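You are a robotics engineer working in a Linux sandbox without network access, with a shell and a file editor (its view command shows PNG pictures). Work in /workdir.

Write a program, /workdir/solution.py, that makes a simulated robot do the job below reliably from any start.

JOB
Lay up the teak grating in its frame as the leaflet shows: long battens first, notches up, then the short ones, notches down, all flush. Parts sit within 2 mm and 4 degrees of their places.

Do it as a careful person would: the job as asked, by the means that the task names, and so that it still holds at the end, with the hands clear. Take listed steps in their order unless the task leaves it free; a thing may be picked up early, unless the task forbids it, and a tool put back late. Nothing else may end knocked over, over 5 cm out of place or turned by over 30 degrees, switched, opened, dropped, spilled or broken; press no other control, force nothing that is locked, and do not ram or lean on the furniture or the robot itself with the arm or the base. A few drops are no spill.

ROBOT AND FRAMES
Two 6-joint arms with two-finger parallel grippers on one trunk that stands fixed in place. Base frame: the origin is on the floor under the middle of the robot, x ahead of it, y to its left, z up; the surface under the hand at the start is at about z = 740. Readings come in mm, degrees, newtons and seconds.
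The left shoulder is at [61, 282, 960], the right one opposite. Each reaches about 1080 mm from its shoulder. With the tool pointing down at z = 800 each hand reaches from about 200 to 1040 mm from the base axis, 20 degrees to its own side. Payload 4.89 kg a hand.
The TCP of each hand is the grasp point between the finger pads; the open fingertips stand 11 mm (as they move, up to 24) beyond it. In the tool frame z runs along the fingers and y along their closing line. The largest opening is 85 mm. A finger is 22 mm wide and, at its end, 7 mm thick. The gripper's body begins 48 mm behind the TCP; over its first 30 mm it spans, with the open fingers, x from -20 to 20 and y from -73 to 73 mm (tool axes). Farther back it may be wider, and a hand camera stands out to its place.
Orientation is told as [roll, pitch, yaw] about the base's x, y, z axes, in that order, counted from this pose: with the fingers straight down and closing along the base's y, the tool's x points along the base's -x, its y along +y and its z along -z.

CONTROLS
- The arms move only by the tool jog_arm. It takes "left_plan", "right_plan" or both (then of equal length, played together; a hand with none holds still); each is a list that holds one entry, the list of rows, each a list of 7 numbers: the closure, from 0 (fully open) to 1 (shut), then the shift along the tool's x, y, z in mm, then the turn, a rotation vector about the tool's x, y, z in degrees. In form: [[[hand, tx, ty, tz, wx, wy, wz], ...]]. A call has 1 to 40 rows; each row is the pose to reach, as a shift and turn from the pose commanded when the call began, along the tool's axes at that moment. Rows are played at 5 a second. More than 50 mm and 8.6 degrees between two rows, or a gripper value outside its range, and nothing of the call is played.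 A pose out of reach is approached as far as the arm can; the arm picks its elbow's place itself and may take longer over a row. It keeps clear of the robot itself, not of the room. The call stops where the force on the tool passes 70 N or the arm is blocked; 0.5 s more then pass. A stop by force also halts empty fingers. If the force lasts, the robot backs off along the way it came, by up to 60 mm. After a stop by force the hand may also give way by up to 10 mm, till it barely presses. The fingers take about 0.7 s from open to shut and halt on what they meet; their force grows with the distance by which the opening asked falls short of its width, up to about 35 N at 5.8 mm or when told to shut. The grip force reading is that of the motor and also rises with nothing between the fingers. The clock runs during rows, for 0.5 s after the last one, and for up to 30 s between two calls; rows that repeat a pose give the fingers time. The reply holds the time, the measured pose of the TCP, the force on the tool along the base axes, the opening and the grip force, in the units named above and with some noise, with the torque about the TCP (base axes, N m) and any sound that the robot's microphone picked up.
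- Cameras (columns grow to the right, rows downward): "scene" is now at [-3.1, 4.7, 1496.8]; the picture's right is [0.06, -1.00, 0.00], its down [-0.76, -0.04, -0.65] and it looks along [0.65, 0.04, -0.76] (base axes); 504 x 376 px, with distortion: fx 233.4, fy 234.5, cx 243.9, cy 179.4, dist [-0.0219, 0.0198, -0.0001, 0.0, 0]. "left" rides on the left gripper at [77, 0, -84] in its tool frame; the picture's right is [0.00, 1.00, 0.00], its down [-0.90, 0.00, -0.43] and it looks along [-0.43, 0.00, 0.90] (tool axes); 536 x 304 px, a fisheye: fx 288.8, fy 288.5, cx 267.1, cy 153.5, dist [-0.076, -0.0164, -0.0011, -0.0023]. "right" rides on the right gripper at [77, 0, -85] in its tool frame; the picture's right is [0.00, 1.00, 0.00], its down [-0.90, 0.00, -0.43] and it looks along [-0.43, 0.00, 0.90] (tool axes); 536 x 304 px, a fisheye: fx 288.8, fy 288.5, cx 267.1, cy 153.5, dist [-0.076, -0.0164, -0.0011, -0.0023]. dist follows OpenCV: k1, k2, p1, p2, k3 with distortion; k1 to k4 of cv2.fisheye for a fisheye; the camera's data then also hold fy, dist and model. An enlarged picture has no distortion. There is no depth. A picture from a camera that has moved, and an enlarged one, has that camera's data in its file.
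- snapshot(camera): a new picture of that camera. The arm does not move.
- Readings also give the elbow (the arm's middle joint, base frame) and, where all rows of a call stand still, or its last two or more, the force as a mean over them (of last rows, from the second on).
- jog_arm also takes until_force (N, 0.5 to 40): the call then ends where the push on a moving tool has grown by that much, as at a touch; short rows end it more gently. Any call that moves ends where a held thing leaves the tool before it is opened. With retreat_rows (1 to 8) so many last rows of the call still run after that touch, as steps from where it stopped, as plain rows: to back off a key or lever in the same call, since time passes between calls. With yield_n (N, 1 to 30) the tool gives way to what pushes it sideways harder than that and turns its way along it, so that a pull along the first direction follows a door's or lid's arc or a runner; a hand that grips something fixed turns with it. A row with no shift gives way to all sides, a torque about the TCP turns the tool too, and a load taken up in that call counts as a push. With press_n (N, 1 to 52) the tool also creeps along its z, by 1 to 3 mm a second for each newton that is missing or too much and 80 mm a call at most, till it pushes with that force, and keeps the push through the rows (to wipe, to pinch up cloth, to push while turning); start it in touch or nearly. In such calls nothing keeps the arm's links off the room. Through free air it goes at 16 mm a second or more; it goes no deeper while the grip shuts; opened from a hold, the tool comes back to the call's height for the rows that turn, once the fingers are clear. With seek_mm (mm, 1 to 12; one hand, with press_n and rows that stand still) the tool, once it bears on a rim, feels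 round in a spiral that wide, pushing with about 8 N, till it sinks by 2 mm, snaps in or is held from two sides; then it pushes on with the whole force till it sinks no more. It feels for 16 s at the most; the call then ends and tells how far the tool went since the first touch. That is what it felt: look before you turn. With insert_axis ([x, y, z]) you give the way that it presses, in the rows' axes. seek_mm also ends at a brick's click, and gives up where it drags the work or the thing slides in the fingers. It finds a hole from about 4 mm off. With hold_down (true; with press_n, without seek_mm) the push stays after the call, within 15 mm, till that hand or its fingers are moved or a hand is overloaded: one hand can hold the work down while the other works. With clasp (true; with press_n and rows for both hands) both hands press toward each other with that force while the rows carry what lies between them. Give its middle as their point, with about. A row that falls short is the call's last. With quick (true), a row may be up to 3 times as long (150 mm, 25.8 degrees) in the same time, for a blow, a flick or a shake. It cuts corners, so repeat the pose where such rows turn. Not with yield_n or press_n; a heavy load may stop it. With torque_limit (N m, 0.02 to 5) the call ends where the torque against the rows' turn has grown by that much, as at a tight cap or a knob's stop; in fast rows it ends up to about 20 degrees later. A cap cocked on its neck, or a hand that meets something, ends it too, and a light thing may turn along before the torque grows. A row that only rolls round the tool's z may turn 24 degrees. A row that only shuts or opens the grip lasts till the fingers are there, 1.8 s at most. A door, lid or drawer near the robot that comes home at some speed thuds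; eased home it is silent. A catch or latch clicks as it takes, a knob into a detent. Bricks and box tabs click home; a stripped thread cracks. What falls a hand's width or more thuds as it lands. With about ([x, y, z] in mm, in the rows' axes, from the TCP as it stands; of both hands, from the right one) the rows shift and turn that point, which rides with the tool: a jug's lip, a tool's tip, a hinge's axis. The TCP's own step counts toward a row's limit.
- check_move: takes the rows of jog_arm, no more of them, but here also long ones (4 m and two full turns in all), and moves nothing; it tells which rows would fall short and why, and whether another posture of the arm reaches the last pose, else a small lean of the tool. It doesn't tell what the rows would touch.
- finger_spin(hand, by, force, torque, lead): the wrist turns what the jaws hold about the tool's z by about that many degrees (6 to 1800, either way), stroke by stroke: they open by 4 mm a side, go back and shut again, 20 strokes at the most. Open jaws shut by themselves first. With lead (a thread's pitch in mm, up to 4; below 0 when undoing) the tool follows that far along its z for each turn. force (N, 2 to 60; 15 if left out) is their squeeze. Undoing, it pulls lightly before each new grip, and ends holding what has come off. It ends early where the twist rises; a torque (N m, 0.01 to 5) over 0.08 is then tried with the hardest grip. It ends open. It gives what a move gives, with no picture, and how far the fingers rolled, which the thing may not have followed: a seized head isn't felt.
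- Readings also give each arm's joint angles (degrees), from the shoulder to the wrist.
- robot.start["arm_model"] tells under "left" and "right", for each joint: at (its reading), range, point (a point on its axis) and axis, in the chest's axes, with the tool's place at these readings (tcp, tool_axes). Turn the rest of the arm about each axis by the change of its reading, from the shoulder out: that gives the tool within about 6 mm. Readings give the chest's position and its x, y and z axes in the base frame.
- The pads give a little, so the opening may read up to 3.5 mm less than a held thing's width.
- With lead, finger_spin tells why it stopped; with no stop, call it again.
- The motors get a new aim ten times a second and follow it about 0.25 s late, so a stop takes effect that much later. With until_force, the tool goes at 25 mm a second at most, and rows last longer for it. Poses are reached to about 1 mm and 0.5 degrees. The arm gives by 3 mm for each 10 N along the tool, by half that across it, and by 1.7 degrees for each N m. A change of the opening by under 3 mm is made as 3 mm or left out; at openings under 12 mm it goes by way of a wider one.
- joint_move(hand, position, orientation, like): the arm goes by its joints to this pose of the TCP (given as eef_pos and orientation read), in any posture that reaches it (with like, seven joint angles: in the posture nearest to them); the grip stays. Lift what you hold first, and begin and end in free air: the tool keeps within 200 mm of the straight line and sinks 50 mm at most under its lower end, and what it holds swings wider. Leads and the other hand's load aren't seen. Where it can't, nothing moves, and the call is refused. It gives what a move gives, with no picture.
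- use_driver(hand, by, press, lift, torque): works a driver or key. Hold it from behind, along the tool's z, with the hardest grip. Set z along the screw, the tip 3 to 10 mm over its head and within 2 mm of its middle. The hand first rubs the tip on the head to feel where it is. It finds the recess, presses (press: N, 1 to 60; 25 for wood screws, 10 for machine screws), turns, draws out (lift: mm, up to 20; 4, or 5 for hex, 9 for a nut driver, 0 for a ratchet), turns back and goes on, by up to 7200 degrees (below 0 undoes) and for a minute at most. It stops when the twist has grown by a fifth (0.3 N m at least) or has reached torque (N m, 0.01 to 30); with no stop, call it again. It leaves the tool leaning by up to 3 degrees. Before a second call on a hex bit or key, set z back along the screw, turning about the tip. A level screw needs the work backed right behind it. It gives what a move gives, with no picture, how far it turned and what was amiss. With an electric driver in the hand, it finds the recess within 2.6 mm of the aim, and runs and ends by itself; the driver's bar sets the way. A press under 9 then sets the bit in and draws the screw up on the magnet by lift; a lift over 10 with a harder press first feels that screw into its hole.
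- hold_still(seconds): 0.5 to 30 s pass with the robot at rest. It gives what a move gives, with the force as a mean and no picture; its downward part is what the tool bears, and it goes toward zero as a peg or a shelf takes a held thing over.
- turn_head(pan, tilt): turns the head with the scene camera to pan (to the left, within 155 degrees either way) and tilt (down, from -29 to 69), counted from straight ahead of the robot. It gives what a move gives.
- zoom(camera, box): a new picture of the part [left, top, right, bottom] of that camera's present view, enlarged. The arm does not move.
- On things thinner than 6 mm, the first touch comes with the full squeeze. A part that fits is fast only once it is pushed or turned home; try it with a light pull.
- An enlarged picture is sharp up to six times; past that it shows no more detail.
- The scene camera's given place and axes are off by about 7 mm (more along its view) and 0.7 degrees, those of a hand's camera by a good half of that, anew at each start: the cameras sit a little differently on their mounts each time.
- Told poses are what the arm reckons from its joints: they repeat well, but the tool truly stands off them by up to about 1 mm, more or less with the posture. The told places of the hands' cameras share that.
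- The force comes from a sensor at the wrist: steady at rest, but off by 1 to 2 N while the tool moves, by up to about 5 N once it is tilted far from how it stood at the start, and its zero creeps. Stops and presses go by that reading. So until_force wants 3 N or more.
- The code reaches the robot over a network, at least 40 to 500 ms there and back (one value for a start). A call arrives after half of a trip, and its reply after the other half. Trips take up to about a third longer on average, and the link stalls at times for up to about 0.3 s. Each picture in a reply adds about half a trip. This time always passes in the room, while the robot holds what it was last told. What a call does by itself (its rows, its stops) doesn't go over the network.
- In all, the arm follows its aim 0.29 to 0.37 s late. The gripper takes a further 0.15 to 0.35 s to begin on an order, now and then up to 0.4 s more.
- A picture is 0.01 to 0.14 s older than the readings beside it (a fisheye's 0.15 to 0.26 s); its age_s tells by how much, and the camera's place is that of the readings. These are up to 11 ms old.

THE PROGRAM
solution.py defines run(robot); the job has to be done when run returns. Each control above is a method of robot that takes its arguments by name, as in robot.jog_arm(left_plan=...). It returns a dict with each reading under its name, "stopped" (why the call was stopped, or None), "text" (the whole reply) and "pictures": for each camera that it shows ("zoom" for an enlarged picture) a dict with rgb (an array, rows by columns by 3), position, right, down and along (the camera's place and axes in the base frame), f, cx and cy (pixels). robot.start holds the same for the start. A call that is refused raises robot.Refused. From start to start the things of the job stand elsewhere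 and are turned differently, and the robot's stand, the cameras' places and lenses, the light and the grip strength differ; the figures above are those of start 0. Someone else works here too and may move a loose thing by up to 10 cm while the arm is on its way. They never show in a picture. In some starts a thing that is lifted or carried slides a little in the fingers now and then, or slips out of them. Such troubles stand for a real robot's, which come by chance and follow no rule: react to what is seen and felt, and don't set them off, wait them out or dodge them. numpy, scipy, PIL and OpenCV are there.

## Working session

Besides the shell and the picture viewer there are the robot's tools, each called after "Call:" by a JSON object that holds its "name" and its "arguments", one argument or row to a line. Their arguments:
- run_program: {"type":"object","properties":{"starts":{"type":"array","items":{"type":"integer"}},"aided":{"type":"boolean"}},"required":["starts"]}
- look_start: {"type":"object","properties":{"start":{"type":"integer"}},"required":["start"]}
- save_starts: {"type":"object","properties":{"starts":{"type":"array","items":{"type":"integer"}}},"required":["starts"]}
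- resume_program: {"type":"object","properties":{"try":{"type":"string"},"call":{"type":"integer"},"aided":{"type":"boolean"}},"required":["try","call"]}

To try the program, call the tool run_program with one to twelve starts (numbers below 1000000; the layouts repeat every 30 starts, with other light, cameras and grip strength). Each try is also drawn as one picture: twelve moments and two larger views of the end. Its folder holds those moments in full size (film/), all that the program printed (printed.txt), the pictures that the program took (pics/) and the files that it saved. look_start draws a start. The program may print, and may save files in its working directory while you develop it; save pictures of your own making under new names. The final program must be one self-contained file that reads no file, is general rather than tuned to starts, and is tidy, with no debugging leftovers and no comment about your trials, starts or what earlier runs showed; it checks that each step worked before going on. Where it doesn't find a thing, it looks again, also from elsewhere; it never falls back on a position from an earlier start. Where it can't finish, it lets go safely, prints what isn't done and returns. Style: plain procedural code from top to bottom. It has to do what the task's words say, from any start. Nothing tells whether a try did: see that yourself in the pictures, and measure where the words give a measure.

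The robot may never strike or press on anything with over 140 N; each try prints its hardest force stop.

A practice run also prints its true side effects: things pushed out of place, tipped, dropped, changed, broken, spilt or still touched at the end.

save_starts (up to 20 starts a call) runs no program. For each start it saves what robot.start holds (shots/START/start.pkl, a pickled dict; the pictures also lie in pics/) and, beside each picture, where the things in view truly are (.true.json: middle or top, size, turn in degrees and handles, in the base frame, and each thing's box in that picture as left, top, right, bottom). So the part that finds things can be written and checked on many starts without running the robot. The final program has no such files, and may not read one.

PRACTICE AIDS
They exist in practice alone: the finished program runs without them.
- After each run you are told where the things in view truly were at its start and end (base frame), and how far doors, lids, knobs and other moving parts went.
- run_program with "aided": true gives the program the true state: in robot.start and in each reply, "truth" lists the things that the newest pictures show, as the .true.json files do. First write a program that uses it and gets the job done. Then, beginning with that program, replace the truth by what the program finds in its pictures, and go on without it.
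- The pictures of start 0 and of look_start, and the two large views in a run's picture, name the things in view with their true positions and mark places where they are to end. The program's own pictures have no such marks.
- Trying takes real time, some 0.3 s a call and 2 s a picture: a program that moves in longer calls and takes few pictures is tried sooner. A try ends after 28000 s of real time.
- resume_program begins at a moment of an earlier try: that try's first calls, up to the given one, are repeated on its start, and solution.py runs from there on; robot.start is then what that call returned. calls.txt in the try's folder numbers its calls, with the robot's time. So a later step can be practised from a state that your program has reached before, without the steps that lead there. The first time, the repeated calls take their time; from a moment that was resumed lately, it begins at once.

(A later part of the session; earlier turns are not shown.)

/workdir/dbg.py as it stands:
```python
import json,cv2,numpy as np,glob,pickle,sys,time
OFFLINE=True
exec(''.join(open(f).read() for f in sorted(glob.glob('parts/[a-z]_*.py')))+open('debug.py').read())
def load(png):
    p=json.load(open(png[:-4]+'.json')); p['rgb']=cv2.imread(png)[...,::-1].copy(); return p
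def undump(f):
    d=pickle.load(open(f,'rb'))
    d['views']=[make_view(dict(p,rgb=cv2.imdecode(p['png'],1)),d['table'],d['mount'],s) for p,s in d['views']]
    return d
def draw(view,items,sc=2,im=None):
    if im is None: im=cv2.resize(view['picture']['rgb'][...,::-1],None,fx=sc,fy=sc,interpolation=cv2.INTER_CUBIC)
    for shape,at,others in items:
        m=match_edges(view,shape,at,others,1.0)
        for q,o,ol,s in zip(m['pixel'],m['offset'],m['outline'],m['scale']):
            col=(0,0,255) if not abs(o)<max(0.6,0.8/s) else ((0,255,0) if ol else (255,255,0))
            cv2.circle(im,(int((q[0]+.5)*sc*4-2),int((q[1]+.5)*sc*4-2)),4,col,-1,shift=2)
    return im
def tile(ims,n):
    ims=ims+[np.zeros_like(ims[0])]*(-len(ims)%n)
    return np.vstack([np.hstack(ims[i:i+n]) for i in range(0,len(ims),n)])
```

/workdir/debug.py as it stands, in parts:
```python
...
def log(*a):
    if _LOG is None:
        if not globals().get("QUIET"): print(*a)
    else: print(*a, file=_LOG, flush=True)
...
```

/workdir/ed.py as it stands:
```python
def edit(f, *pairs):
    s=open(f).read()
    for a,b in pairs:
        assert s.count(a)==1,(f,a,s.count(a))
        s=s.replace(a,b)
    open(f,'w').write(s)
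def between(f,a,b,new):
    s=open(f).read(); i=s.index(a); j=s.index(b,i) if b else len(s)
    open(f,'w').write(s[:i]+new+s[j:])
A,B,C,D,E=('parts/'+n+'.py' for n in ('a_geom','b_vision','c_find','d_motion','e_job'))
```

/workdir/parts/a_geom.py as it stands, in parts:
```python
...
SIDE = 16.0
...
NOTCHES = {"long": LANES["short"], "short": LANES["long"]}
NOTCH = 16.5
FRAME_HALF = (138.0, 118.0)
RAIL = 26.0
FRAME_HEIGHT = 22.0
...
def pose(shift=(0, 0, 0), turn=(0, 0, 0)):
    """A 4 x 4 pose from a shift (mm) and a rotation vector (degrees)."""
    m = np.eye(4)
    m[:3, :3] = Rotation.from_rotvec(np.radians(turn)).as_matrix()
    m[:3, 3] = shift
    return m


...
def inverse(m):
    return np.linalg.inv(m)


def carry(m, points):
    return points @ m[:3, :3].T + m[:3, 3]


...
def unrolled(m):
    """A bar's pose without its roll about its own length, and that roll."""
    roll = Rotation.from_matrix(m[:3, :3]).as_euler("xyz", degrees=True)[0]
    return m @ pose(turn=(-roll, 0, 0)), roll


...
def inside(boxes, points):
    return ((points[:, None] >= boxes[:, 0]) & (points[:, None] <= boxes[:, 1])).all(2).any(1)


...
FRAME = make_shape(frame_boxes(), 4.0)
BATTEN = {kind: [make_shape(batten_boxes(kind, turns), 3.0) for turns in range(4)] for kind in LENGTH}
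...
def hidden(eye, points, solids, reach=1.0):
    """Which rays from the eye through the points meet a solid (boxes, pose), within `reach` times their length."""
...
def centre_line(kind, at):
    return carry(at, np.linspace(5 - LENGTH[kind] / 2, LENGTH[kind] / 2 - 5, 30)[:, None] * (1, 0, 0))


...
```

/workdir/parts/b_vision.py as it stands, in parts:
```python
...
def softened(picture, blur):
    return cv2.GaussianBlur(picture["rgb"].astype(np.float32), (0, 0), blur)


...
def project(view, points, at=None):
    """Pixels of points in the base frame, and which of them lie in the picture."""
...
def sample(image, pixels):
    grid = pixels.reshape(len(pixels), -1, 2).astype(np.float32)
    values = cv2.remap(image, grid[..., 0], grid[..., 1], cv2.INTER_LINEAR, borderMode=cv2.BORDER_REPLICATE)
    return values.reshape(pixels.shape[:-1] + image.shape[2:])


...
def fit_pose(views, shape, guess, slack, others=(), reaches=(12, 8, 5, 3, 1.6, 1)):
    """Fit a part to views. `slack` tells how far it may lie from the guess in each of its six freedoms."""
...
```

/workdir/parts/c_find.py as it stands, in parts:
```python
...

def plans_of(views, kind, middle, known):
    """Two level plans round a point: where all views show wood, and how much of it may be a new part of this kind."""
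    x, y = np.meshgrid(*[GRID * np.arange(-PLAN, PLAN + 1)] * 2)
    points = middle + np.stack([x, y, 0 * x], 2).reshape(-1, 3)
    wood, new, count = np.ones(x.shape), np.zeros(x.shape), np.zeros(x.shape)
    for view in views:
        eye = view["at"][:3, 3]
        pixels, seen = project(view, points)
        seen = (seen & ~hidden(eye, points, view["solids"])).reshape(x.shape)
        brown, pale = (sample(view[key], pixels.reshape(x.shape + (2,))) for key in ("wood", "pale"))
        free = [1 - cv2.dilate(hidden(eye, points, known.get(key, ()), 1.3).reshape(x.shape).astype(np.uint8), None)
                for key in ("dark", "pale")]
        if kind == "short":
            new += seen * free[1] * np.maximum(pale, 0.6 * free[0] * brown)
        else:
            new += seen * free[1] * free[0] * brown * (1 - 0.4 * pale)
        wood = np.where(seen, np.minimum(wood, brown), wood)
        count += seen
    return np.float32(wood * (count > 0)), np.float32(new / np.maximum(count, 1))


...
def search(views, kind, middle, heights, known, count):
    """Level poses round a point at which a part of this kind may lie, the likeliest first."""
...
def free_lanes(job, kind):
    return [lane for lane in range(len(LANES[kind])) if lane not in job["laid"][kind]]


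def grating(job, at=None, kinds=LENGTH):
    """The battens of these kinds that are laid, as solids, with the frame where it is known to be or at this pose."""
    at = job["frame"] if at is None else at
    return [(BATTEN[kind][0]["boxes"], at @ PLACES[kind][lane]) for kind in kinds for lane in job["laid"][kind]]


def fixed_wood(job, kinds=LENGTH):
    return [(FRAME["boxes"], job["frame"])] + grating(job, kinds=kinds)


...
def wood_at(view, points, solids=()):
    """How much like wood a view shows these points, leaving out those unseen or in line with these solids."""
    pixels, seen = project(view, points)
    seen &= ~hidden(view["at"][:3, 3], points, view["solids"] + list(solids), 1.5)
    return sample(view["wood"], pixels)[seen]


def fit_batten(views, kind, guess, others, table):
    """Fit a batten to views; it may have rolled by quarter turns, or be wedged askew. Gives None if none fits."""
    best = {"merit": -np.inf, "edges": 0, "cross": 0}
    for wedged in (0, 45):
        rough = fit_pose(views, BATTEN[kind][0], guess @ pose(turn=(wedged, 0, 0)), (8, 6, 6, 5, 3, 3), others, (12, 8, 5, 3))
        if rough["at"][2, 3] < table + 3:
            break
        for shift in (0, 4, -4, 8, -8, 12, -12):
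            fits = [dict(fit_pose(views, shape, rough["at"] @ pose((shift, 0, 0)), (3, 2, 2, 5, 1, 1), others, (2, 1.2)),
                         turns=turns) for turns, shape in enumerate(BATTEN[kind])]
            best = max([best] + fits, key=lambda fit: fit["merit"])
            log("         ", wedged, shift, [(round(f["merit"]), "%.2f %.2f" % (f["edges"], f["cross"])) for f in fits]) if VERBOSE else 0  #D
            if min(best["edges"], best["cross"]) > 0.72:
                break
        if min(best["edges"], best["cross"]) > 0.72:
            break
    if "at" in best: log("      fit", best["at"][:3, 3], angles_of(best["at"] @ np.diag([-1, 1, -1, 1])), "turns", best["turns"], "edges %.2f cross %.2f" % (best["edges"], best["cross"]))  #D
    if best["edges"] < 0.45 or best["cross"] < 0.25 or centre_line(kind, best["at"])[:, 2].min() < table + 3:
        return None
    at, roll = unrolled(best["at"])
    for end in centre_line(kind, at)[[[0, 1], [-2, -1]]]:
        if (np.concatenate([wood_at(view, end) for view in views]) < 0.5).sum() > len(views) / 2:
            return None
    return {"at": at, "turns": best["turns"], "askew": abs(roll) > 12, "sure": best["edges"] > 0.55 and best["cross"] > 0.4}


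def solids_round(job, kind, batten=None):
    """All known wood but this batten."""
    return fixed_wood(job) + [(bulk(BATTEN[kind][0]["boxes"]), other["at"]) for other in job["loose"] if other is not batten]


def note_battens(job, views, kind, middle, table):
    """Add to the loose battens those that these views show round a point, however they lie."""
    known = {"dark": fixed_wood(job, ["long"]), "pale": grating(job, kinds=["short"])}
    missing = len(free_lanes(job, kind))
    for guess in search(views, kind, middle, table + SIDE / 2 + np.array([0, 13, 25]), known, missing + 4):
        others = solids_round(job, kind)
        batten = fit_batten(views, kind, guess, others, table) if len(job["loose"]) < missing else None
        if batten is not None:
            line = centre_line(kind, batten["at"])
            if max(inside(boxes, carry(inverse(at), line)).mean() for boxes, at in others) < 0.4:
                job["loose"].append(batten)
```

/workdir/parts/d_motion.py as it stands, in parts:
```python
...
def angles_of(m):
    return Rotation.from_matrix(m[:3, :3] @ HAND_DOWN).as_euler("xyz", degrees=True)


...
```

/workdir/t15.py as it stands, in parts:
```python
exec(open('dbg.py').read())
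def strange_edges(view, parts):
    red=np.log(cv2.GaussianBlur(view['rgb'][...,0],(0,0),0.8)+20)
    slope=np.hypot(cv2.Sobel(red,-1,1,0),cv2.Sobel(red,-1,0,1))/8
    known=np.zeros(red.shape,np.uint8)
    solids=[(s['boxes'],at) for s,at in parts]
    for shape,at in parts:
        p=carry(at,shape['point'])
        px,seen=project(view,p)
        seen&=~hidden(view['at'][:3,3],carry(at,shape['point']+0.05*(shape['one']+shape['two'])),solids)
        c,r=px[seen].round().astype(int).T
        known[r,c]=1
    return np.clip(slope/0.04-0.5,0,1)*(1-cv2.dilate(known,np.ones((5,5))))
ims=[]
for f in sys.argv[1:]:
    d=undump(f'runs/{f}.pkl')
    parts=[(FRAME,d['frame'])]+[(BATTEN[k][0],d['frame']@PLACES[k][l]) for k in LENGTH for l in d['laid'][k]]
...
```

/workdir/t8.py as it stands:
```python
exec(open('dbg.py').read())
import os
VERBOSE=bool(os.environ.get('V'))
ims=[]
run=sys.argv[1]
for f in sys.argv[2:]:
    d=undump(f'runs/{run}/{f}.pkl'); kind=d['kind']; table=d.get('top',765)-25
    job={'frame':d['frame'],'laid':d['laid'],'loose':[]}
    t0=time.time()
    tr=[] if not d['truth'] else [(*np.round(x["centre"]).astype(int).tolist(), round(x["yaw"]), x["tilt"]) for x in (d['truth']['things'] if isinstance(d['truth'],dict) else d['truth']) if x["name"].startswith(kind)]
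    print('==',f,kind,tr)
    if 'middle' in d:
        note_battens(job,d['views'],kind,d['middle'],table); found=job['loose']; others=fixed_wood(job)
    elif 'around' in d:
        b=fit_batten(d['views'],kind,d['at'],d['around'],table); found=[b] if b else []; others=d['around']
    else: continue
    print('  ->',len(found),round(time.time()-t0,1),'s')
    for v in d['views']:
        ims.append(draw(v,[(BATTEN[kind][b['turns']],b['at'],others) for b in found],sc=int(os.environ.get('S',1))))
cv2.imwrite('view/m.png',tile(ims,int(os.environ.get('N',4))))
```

View /workdir/view/m.png

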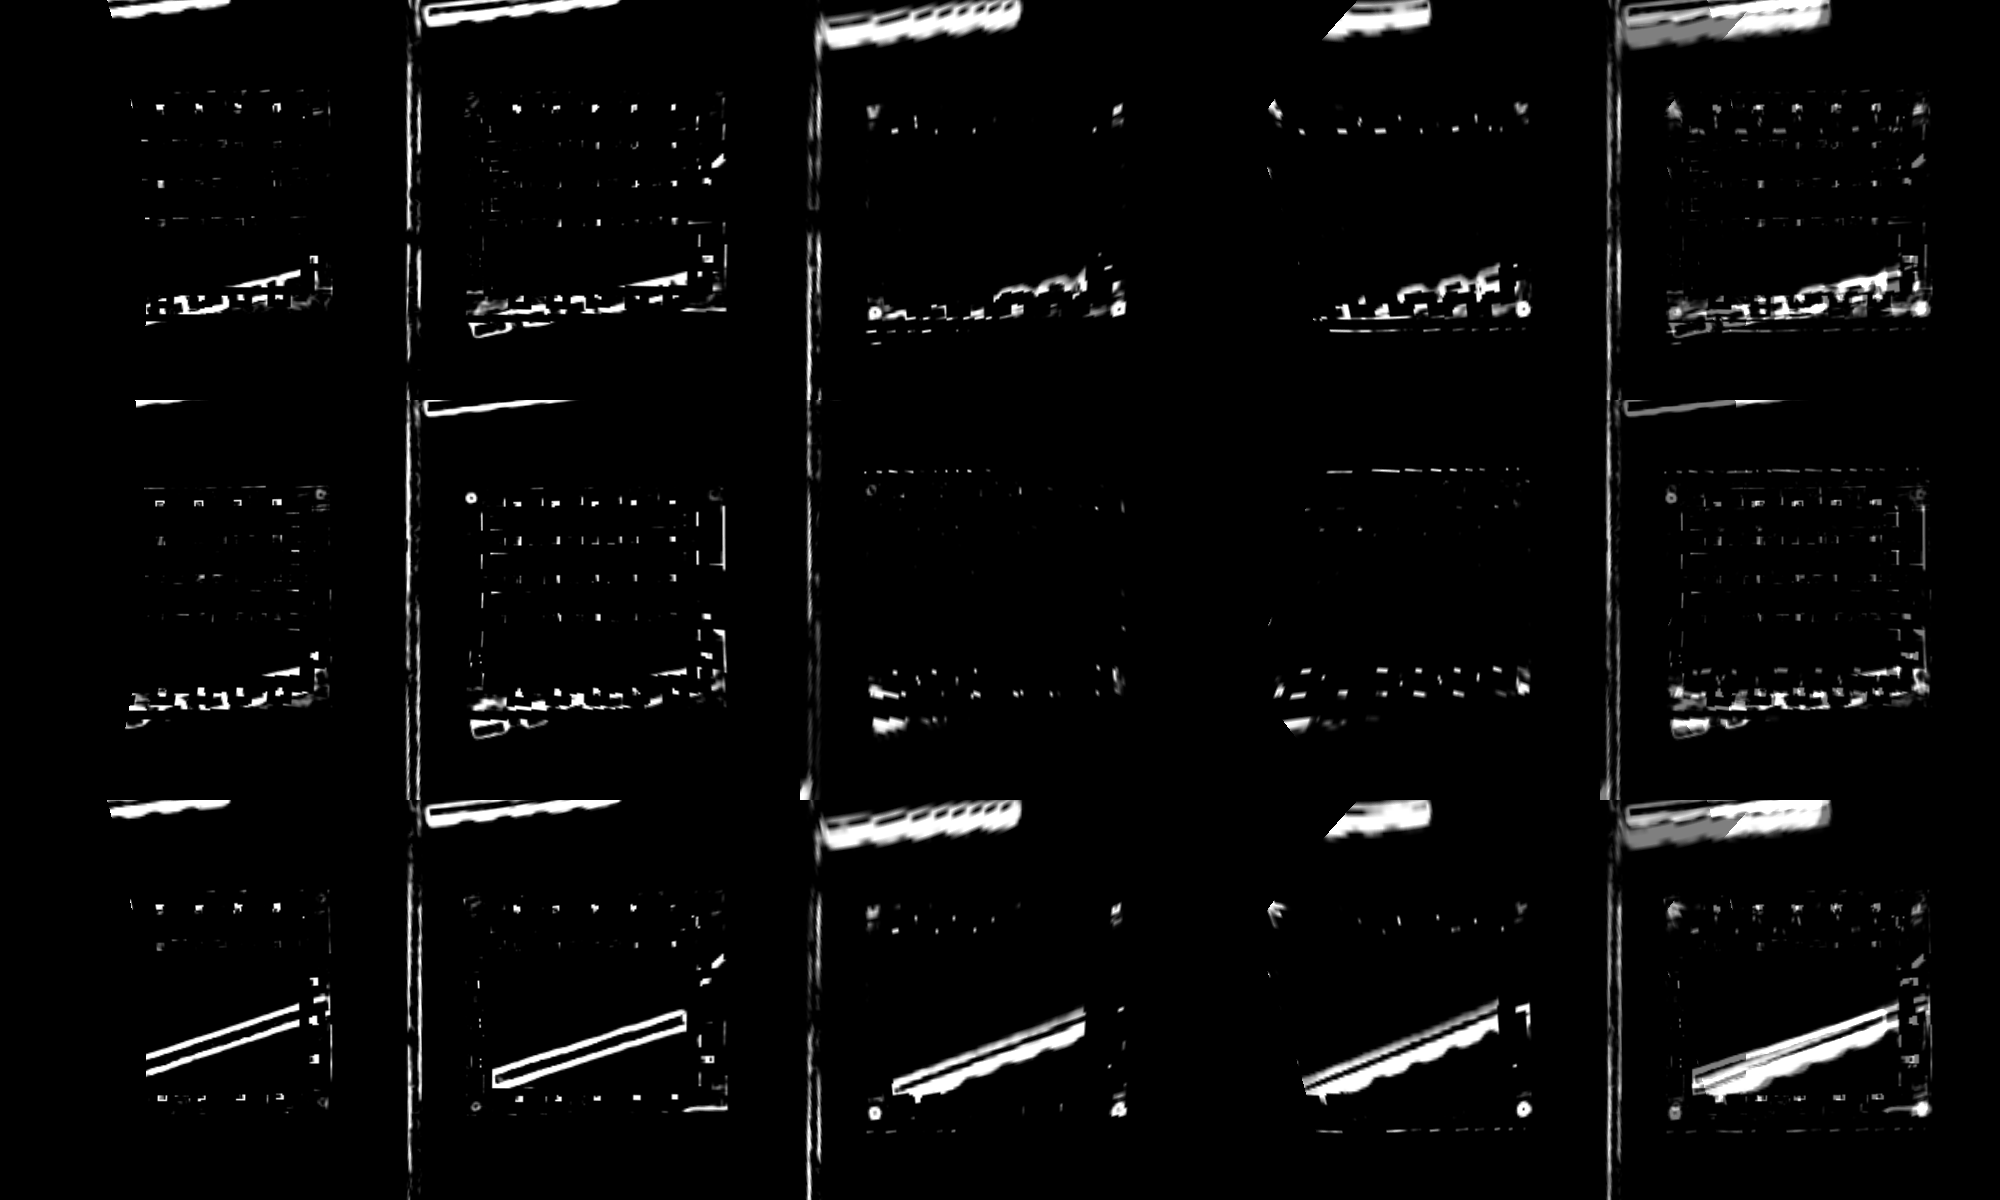

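```bash
cd /workdir && python - <<'EOF'
exec(open('ed.py').read())
edit(C,('''def plans_of(views, kind, middle, known):''','''def strange_edges(view, parts):
    """How densely a view shows edges that aren't those of these parts (shape, pose)."""
    light = np.log(softened(view["picture"], 0.8)[..., 0] + 20)
    slope = np.hypot(cv2.Sobel(light, -1, 1, 0), cv2.Sobel(light, -1, 0, 1))
    known, solids = np.zeros_like(light), [(shape["boxes"], at) for shape, at in parts]
    for shape, at in parts:
        points = carry(at, shape["point"] + 0.05 * (shape["one"] + shape["two"]))
        pixels, seen = project(view, points)
        columns, rows = pixels[seen & ~hidden(view["at"][:3, 3], points, solids)].round().astype(int).T
        known[rows, columns] = 1
    strange = np.clip(3 * slope - 0.5, 0, 1) * (1 - cv2.dilate(known, np.ones((5, 5))))
    return np.minimum(3 * cv2.GaussianBlur(strange, (0, 0), 2), 1)


def plans_of(views, kind, middle, known):'''),
('''        else:
            new += seen * free[1] * free[0] * brown * (1 - 0.4 * pale)
''','''        elif kind == "long":
            new += seen * free[1] * brown * np.where(free[0], 1 - 0.4 * pale, sample(view["strange"], pixels))
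        else:
            new += seen * brown * (1 - 0.4 * pale)
'''),
('''        brown, pale = (sample(view[key], pixels.reshape(x.shape + (2,))) for key in ("wood", "pale"))
''','''        pixels = pixels.reshape(x.shape + (2,))
        brown, pale = sample(view["wood"], pixels), sample(view["pale"], pixels)
'''))
between(C,'def fit_batten(','def solids_round(','''def can_lie(views, kind, at, others, table):
    """Whether a batten could lie so: not in the table or other wood, with wood at its ends, and not beyond them."""
    line = centre_line(kind, at)
    if line[:, 2].min() < table + 3 or max(inside(boxes, carry(inverse(m), line + (0, 0, 2))).sum() for boxes, m in others) > 1:
        return False
    step = line[1] - line[0]
    ends = [np.concatenate([wood_at(view, end) for view in views]) for end in (line[:2], line[-2:])]
    beyond = [np.concatenate([wood_at(view, end, others) for view in views])
              for end in (line[:2] - 3 * step, line[-2:] + 3 * step)]
    goes_on = [wood.min() > 0.5 for wood in beyond if len(wood)]
    return max((wood < 0.5).sum() for wood in ends) <= len(views) / 2 and not (goes_on and all(goes_on))


def fit_batten(views, kind, guess, others, table):
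    """Fit a batten to views; it may have rolled by quarter turns, or be wedged askew. Gives None if none fits."""
    def refit(at, turns, shift):
        fit = fit_pose(views, BATTEN[kind][turns], at @ pose((shift, 0, 0)), (3, 2, 2, 5, 1, 1), others, (2, 1.2))
        return dict(fit, turns=turns)

    fits = []
    for wedged in (0, 45):
        rough = fit_pose(views, BATTEN[kind][0], guess @ pose(turn=(wedged, 0, 0)), (8, 6, 6, 5, 3, 3), others, (12, 8, 5, 3))
        for shift in (0, 4, -4, 8, -8, 12, -12, 16, -16, 20):
            if rough["at"][2, 3] > table + 3 and not any(min(fit["edges"], fit["cross"]) > 0.72 for fit in fits):
                fits += [refit(rough["at"], turns, shift) for turns in range(4)]
                log("         ", wedged, shift, [(round(f["merit"]), "%.2f %.2f" % (f["edges"], f["cross"])) for f in fits[-4:]]) if VERBOSE else 0  #D
    if not fits:
        return None
    best = max(fits, key=lambda fit: fit["merit"])
    # The notches repeat, so the fit may be a whole notch off.
    fits = [best] + [refit(best["at"], best["turns"], shift) for shift in (-PITCH, PITCH)]
    for fit in sorted(fits, key=lambda fit: -fit["merit"]):
        log("      fit", fit["at"][:3, 3], angles_of(fit["at"] @ np.diag([-1, 1, -1, 1])), "turns", fit["turns"], "edges %.2f cross %.2f" % (fit["edges"], fit["cross"]), can_lie(views, kind, fit["at"], others, table))  #D
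        if fit["edges"] > 0.45 and fit["cross"] > 0.25 and can_lie(views, kind, fit["at"], others, table):
            at, roll = unrolled(fit["at"])
            return {"at": at, "turns": fit["turns"], "askew": abs(roll) > 12, "sure": fit["edges"] > 0.55 and fit["cross"] > 0.4}
    return None


''')
between(C,'def note_battens(',None,'''def note_battens(job, views, kind, middle, table):
    """Add to the loose battens those that these views show round a point, however they lie."""
    known = {"dark": fixed_wood(job, ["long"]), "pale": grating(job, kinds=["short"])}
    parts = [(FRAME, job["frame"])] + [(BATTEN["long"][0], at) for _, at in grating(job, kinds=["long"])]
    views = [dict(view, strange=strange_edges(view, parts)) for view in views]
    missing = len(free_lanes(job, kind))
    for guess in search(views, kind, middle, table + SIDE / 2 + np.array([0, 13, 25]), known, missing + 6):
        batten = fit_batten(views, kind, guess, solids_round(job, kind), table) if len(job["loose"]) < missing else None
        if batten is not None:
            job["loose"].append(batten)
''')
edit(A,('NOTCH = 16.5\n','NOTCH = 16.5\nPITCH = 40.0\n'))
EOF
python t8.py 019_start106 d019 d020 d021 d023 d028 d007 d008 d010 | cut -c1-150
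```

```text
== d019 long [(544, 108, 757, 179, 0), (543, 68, 757, -1, 0), (537, 232, 773, 168, 0), (544, 148, 757, -1, 0)]
      peak 0.68 [357.48  22.48 748.2 ] 90
      peak 0.56 [357.48 580.48 748.2 ] 90
      peak 0.51 [357.28 334.98 748.2 ] 88
      peak 0.5 [357.48 184.48 748.2 ] 90
      peak 0.41 [357.48 475.48 773.2 ] 90
      peak 0.4 [465.95 -84.84 748.2 ] 172
      peak 0.39 [532.63 231.97 773.2 ] 166
      fit [360.73  33.25 743.39] [66.78  4.39 89.99] turns 1 edges 0.56 cross 0.09 False
      fit [360.42  -4.5  745.55] [70.68  4.78 90.04] turns 1 edges 0.56 cross 0.06 False
      fit [360.27  74.13 739.96] [70.76  4.34 90.11] turns 1 edges 0.55 cross 0.06 False
      fit [360.74 393.13 743.35] [68.39  2.06 89.95] turns 1 edges 0.55 cross 0.06 False
      fit [360.87 352.12 744.68] [67.07  2.17 89.91] turns 1 edges 0.55 cross 0.01 False
      fit [360.52 312.65 746.06] [69.51  2.28 89.83] turns 1 edges 0.55 cross 0.00 False
      fit [360.22 148.87 746.93] [71.41  0.51 90.11] turns 1 edges 0.56 cross 0.00 False
      fit [360.36 229.08 746.13] [69.51  0.28 89.96] turns 1 edges 0.56 cross 0.08 False
      fit [360.65 187.29 746.97] [67.56  0.53 90.03] turns 1 edges 0.55 cross 0.10 False
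      fit [361.62 472.4  764.96] [62.57  0.53 90.02] turns 1 edges 0.55 cross 0.04 False
      fit [361.46 433.06 765.45] [63.86  0.72 90.03] turns 1 edges 0.53 cross 0.01 False
      fit [361.66 513.29 764.98] [61.91  0.74 89.98] turns 1 edges 0.53 cross 0.07 False
      fit [452.5  -82.56 747.39] [  4.51  -0.2  173.32] turns 2 edges 0.81 cross 0.67 False
      fit [493.72 -87.36 747.13] [  3.68   0.06 173.57] turns 2 edges 0.70 cross 0.49 False
      fit [412.74 -78.31 746.93] [  4.24  -0.06 173.44] turns 2 edges 0.63 cross 0.36 False
      fit [536.48 231.22 773.18] [  0.4    0.37 167.64] turns 0 edges 0.83 cross 0.81 True
  -> 1 8.4 s
== d020 long [(544, 108, 757, 179, 0), (543, 68, 757, -1, 0), (537, 232, 773, 168, 0), (544, 148, 757, -1, 0)]
      peak 0.52 [ 358.3  -385.61  747.6 ] 90
      peak 0.52 [358.3   61.39 747.6 ] 90
      peak 0.41 [465.78 -83.41 747.6 ] 174
      peak 0.38 [358.3  232.39 747.6 ] 90
      peak 0.37 [ 358.3  -253.61  772.6 ] 90
      peak 0.37 [359.14 -55.14 747.6 ] 88
      peak 0.28 [541.3  233.46 760.6 ] 164
      fit [453.45 -81.97 747.32] [ -0.74   0.03 173.58] turns 2 edges 0.75 cross 0.63 False
      fit [493.61 -86.43 747.34] [ -1.28  -0.04 173.57] turns 2 edges 0.67 cross 0.40 False
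      fit [413.72 -77.47 747.3 ] [ -1.02  -0.05 173.6 ] turns 2 edges 0.62 cross 0.29 False
      fit [ 358.09 -288.54  741.21] [-2.49 -0.45 90.06] turns 2 edges 0.93 cross 0.00 False
      fit [ 358.17 -248.39  741.92] [-2.33 -0.33 90.08] turns 2 edges 0.93 cross 0.00 False
      fit [ 358.   -207.97  741.74] [-2.52 -0.4  90.09] turns 2 edges 0.90 cross 0.04 False
      fit [361.3  -68.14 745.23] [65.75 -0.25 89.95] turns 1 edges 0.56 cross 0.09 False
      fit [ 361.09 -107.29  745.56] [66.86 -0.27 89.93] turns 1 edges 0.56 cross 0.08 False
      fit [361.03 -28.06 745.9 ] [67.48  0.08 90.03] turns 1 edges 0.55 cross 0.10 False
      fit [537.18 231.51 771.49] [  0.56   0.09 167.72] turns 0 edges 0.81 cross 0.80 True
  -> 1 7.1 s
== d021 long [(544, 108, 757, 179, 0), (543, 68, 757, -1, 0), (537, 232, 773, 168, 0), (544, 148, 757, -1, 0)]
      peak 0.65 [357.7   19.34 748.2 ] 90
      peak 0.52 [354.7  229.34 773.2 ] 90
      peak 0.51 [357.7  580.34 748.2 ] 90
      peak 0.5 [357.7  352.34 748.2 ] 90
      peak 0.46 [356.06 121.76 761.2 ] 88
      peak 0.43 [532.36 226.27 773.2 ] 168
      peak 0.39 [466.17 -84.98 748.2 ] 172
      fit [360.14 -36.93 739.82] [68.4  -3.36 90.21] turns 1 edges 0.55 cross 0.08 False
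      fit [359.8   42.27 744.95] [67.91 -3.41 90.23] turns 1 edges 0.55 cross 0.02 False
      fit [360.41   1.29 742.98] [64.58 -3.34 90.34] turns 1 edges 0.53 cross 0.07 False
      fit [356.09 173.28 764.55] [-1.35  1.47 89.91] turns 2 edges 0.88 cross 0.00 False
      fit [356.33 253.82 762.47] [-0.81  1.24 89.78] turns 2 edges 0.85 cross 0.00 False
      fit [356.11 213.51 764.42] [-0.69  1.33 89.85] turns 2 edges 0.83 cross 0.04 False
      fit [359.89 536.78 744.37] [70.51  1.07 89.73] turns 1 edges 0.56 cross 0.03 False
      fit [360.81 578.03 744.54] [64.29  0.46 89.9 ] turns 1 edges 0.53 cross 0.10 True
      fit [360.67 616.63 743.56] [66.32  0.29 89.91] turns 1 edges 0.47 cross 0.06 False
      fit [359.25 410.47 753.11] [69.81 -2.31 90.12] turns 1 edges 0.57 cross 0.10 False
      fit [359.18 332.4  749.78] [71.17 -2.51 90.05] turns 1 edges 0.56 cross 0.00 False
      fit [359.61 372.21 751.99] [67.16 -2.54 90.11] turns 1 edges 0.55 cross 0.04 False
      fit [357.24  58.43 748.42] [-5.09  0.1  90.08] turns 2 edges 0.92 cross 0.08 False
      fit [357.01  98.26 749.86] [-4.51  0.2  90.01] turns 2 edges 0.93 cross 0.00 False
      fit [357.08 138.42 749.41] [-3.71  0.22 90.04] turns 2 edges 0.93 cross 0.04 False
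      fit [536.73 231.11 772.84] [  0.26   0.1  167.55] turns 0 edges 0.81 cross 0.87 True
  -> 1 8.3 s
== d023 long [(544, 108, 757, 179, 0), (543, 68, 757, -1, 0), (537, 232, 773, 168, 0), (544, 148, 757, -1, 0)]
      peak 0.71 [354.59  22.76 748.2 ] 90
      peak 0.58 [354.59 577.76 761.2 ] 90
      peak 0.52 [351.59 217.76 761.2 ] 90
      peak 0.46 [354.91 325.16 761.2 ] 92
      peak 0.45 [355.06 440.4  748.2 ] 88
      peak 0.44 [537.59 235.76 761.2 ] 0
      peak 0.42 [537.84 227.88 773.2 ] 166
      fit [354.22  14.25 754.31] [-3.15  0.96 89.81] turns 2 edges 0.93 cross 0.08 False
      fit [354.36  54.77 753.45] [-3.31  0.81 89.81] turns 2 edges 0.92 cross 0.12 False
      fit [354.16 -26.04 755.17] [-3.3   0.82 89.88] turns 2 edges 0.94 cross 0.10 False
      fit [355.96 527.32 748.54] [77.4  -2.75 90.36] turns 1 edges 0.91 cross 0.04 False
      fit [355.76 566.43 750.32] [77.34 -2.4  90.45] turns 1 edges 0.91 cross 0.10 True
      fit [355.36 606.52 752.58] [77.48 -2.65 90.45] turns 1 edges 0.81 cross 0.12 True
      fit [352.95 158.86 764.75] [-5.84  0.95 89.83] turns 2 edges 0.91 cross 0.04 False
      fit [353.13 200.56 763.81] [-6.15  0.89 89.83] turns 2 edges 0.89 cross 0.12 False
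      fit [353.25 240.46 763.17] [-5.95  0.73 89.87] turns 2 edges 0.89 cross 0.00 False
      fit [353.41 322.72 762.43] [-6.09 -0.41 90.03] turns 2 edges 0.89 cross 0.04 False
      fit [353.39 281.62 762.38] [-5.9  -0.39 90.04] turns 2 edges 0.88 cross 0.00 False
      fit [353.32 362.09 763.39] [-6.53 -0.44 89.98] turns 2 edges 0.87 cross 0.12 False
      fit [358.47 432.56 747.76] [37.51 -2.52 90.22] turns 1 edges 0.38 cross 0.12 False
      fit [358.31 472.52 749.33] [36.73 -2.72 90.21] turns 1 edges 0.37 cross 0.09 False
      fit [358.55 392.61 746.68] [38.11 -1.84 90.15] turns 1 edges 0.35 cross 0.08 False
      fit [537.52 236.18 771.65] [ 5.66  1.68 -2.01] turns 3 edges 0.37 cross 0.38 True
      fit [497.29 237.37 773.41] [ 6.47  1.44 -2.52] turns 3 edges 0.35 cross 0.30 False
      fit [577.16 234.72 770.82] [ 7.12  1.89 -2.01] turns 3 edges 0.34 cross 0.31 False
      fit [536.8  231.26 773.18] [  0.93   0.3  167.54] turns 0 edges 0.80 cross 0.81 True
  -> 1 13.0 s
== d028 long [(544, 108, 757, 179, 0), (543, 68, 757, -1, 0), (537, 232, 773, 168, 0), (544, 148, 757, -1, 0)]
      peak 0.55 [358.2   52.73 747.6 ] 90
      peak 0.53 [ 355.2  -370.27  772.6 ] 90
      peak 0.44 [355.2  235.73 760.6 ] 90
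      peak 0.38 [ 355.2  -220.27  772.6 ] 90
      peak 0.38 [468.68 -80.75 747.6 ] 172
      peak 0.35 [354.38 -61.89 760.6 ] 92
      peak 0.31 [ 652.2  -508.27  747.6 ] 0
      fit [357.3   89.51 741.5 ] [-3.04  0.4  89.88] turns 2 edges 0.93 cross 0.04 False
      fit [357.18  51.18 742.41] [-2.96  0.48 89.91] turns 2 edges 0.92 cross 0.08 False
      fit [357.2   11.17 742.1 ] [-3.23  0.5  89.96] turns 2 edges 0.92 cross 0.00 False
      fit [ 355.95 -330.02  768.16] [-1.57 -1.16 90.08] turns 2 edges 0.79 cross 0.30 False
      fit [ 356.02 -369.11  767.46] [-1.56 -1.16 90.09] turns 2 edges 0.81 cross 0.28 True
  -> 1 4.8 s
== d007 long [(458, 465, 748, 82, 0), (542, 68, 757, -1, 0), (555, 170, 763, -18, 174), (657, 534, 748, -105, 0)]
      peak 0.82 [457.98 464.2  748.2 ] 82
      peak 0.79 [527.44 180.   761.2 ] 160
      peak 0.76 [655.39 532.74 748.2 ] 74
      peak 0.67 [357.12  22.11 748.2 ] 90
      peak 0.53 [357.12 583.11 748.2 ] 90
      peak 0.52 [357.12 343.11 761.2 ] 90
      peak 0.51 [357.12 187.11 748.2 ] 90
      peak 0.41 [465.59 -85.21 748.2 ] 172
      peak 0.39 [358.83 456.75 748.2 ] 92
      fit [458.19 464.71 747.03] [-4.24 -0.02 81.6 ] turns 0 edges 0.91 cross 0.99 True
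      fit [554.94 169.63 763.41] [  0.81   5.51 161.83] turns 2 edges 0.90 cross 0.67 True
      fit [657.47 532.85 747.32] [-2.56 -0.05 74.74] turns 0 edges 0.88 cross 0.93 True
  -> 3 5.3 s
== d008 long [(458, 465, 748, 82, 0), (542, 68, 757, -1, 0), (555, 170, 763, -18, 174), (657, 534, 748, -105, 0)]
      fit [555.34 170.23 763.76] [ -0.27  -5.66 -18.1 ] turns 2 edges 0.97 cross 0.75 True
  -> 1 0.3 s
== d010 long [(458, 465, 748, 82, 0), (542, 68, 757, -1, 0), (511, 445, 748, 92, 0), (657, 534, 748, -105, 0)]
      fit [511.74 445.65 747.72] [-1.11  0.31 91.77] turns 0 edges 0.95 cross 0.92 True
  -> 1 1.5 s
```

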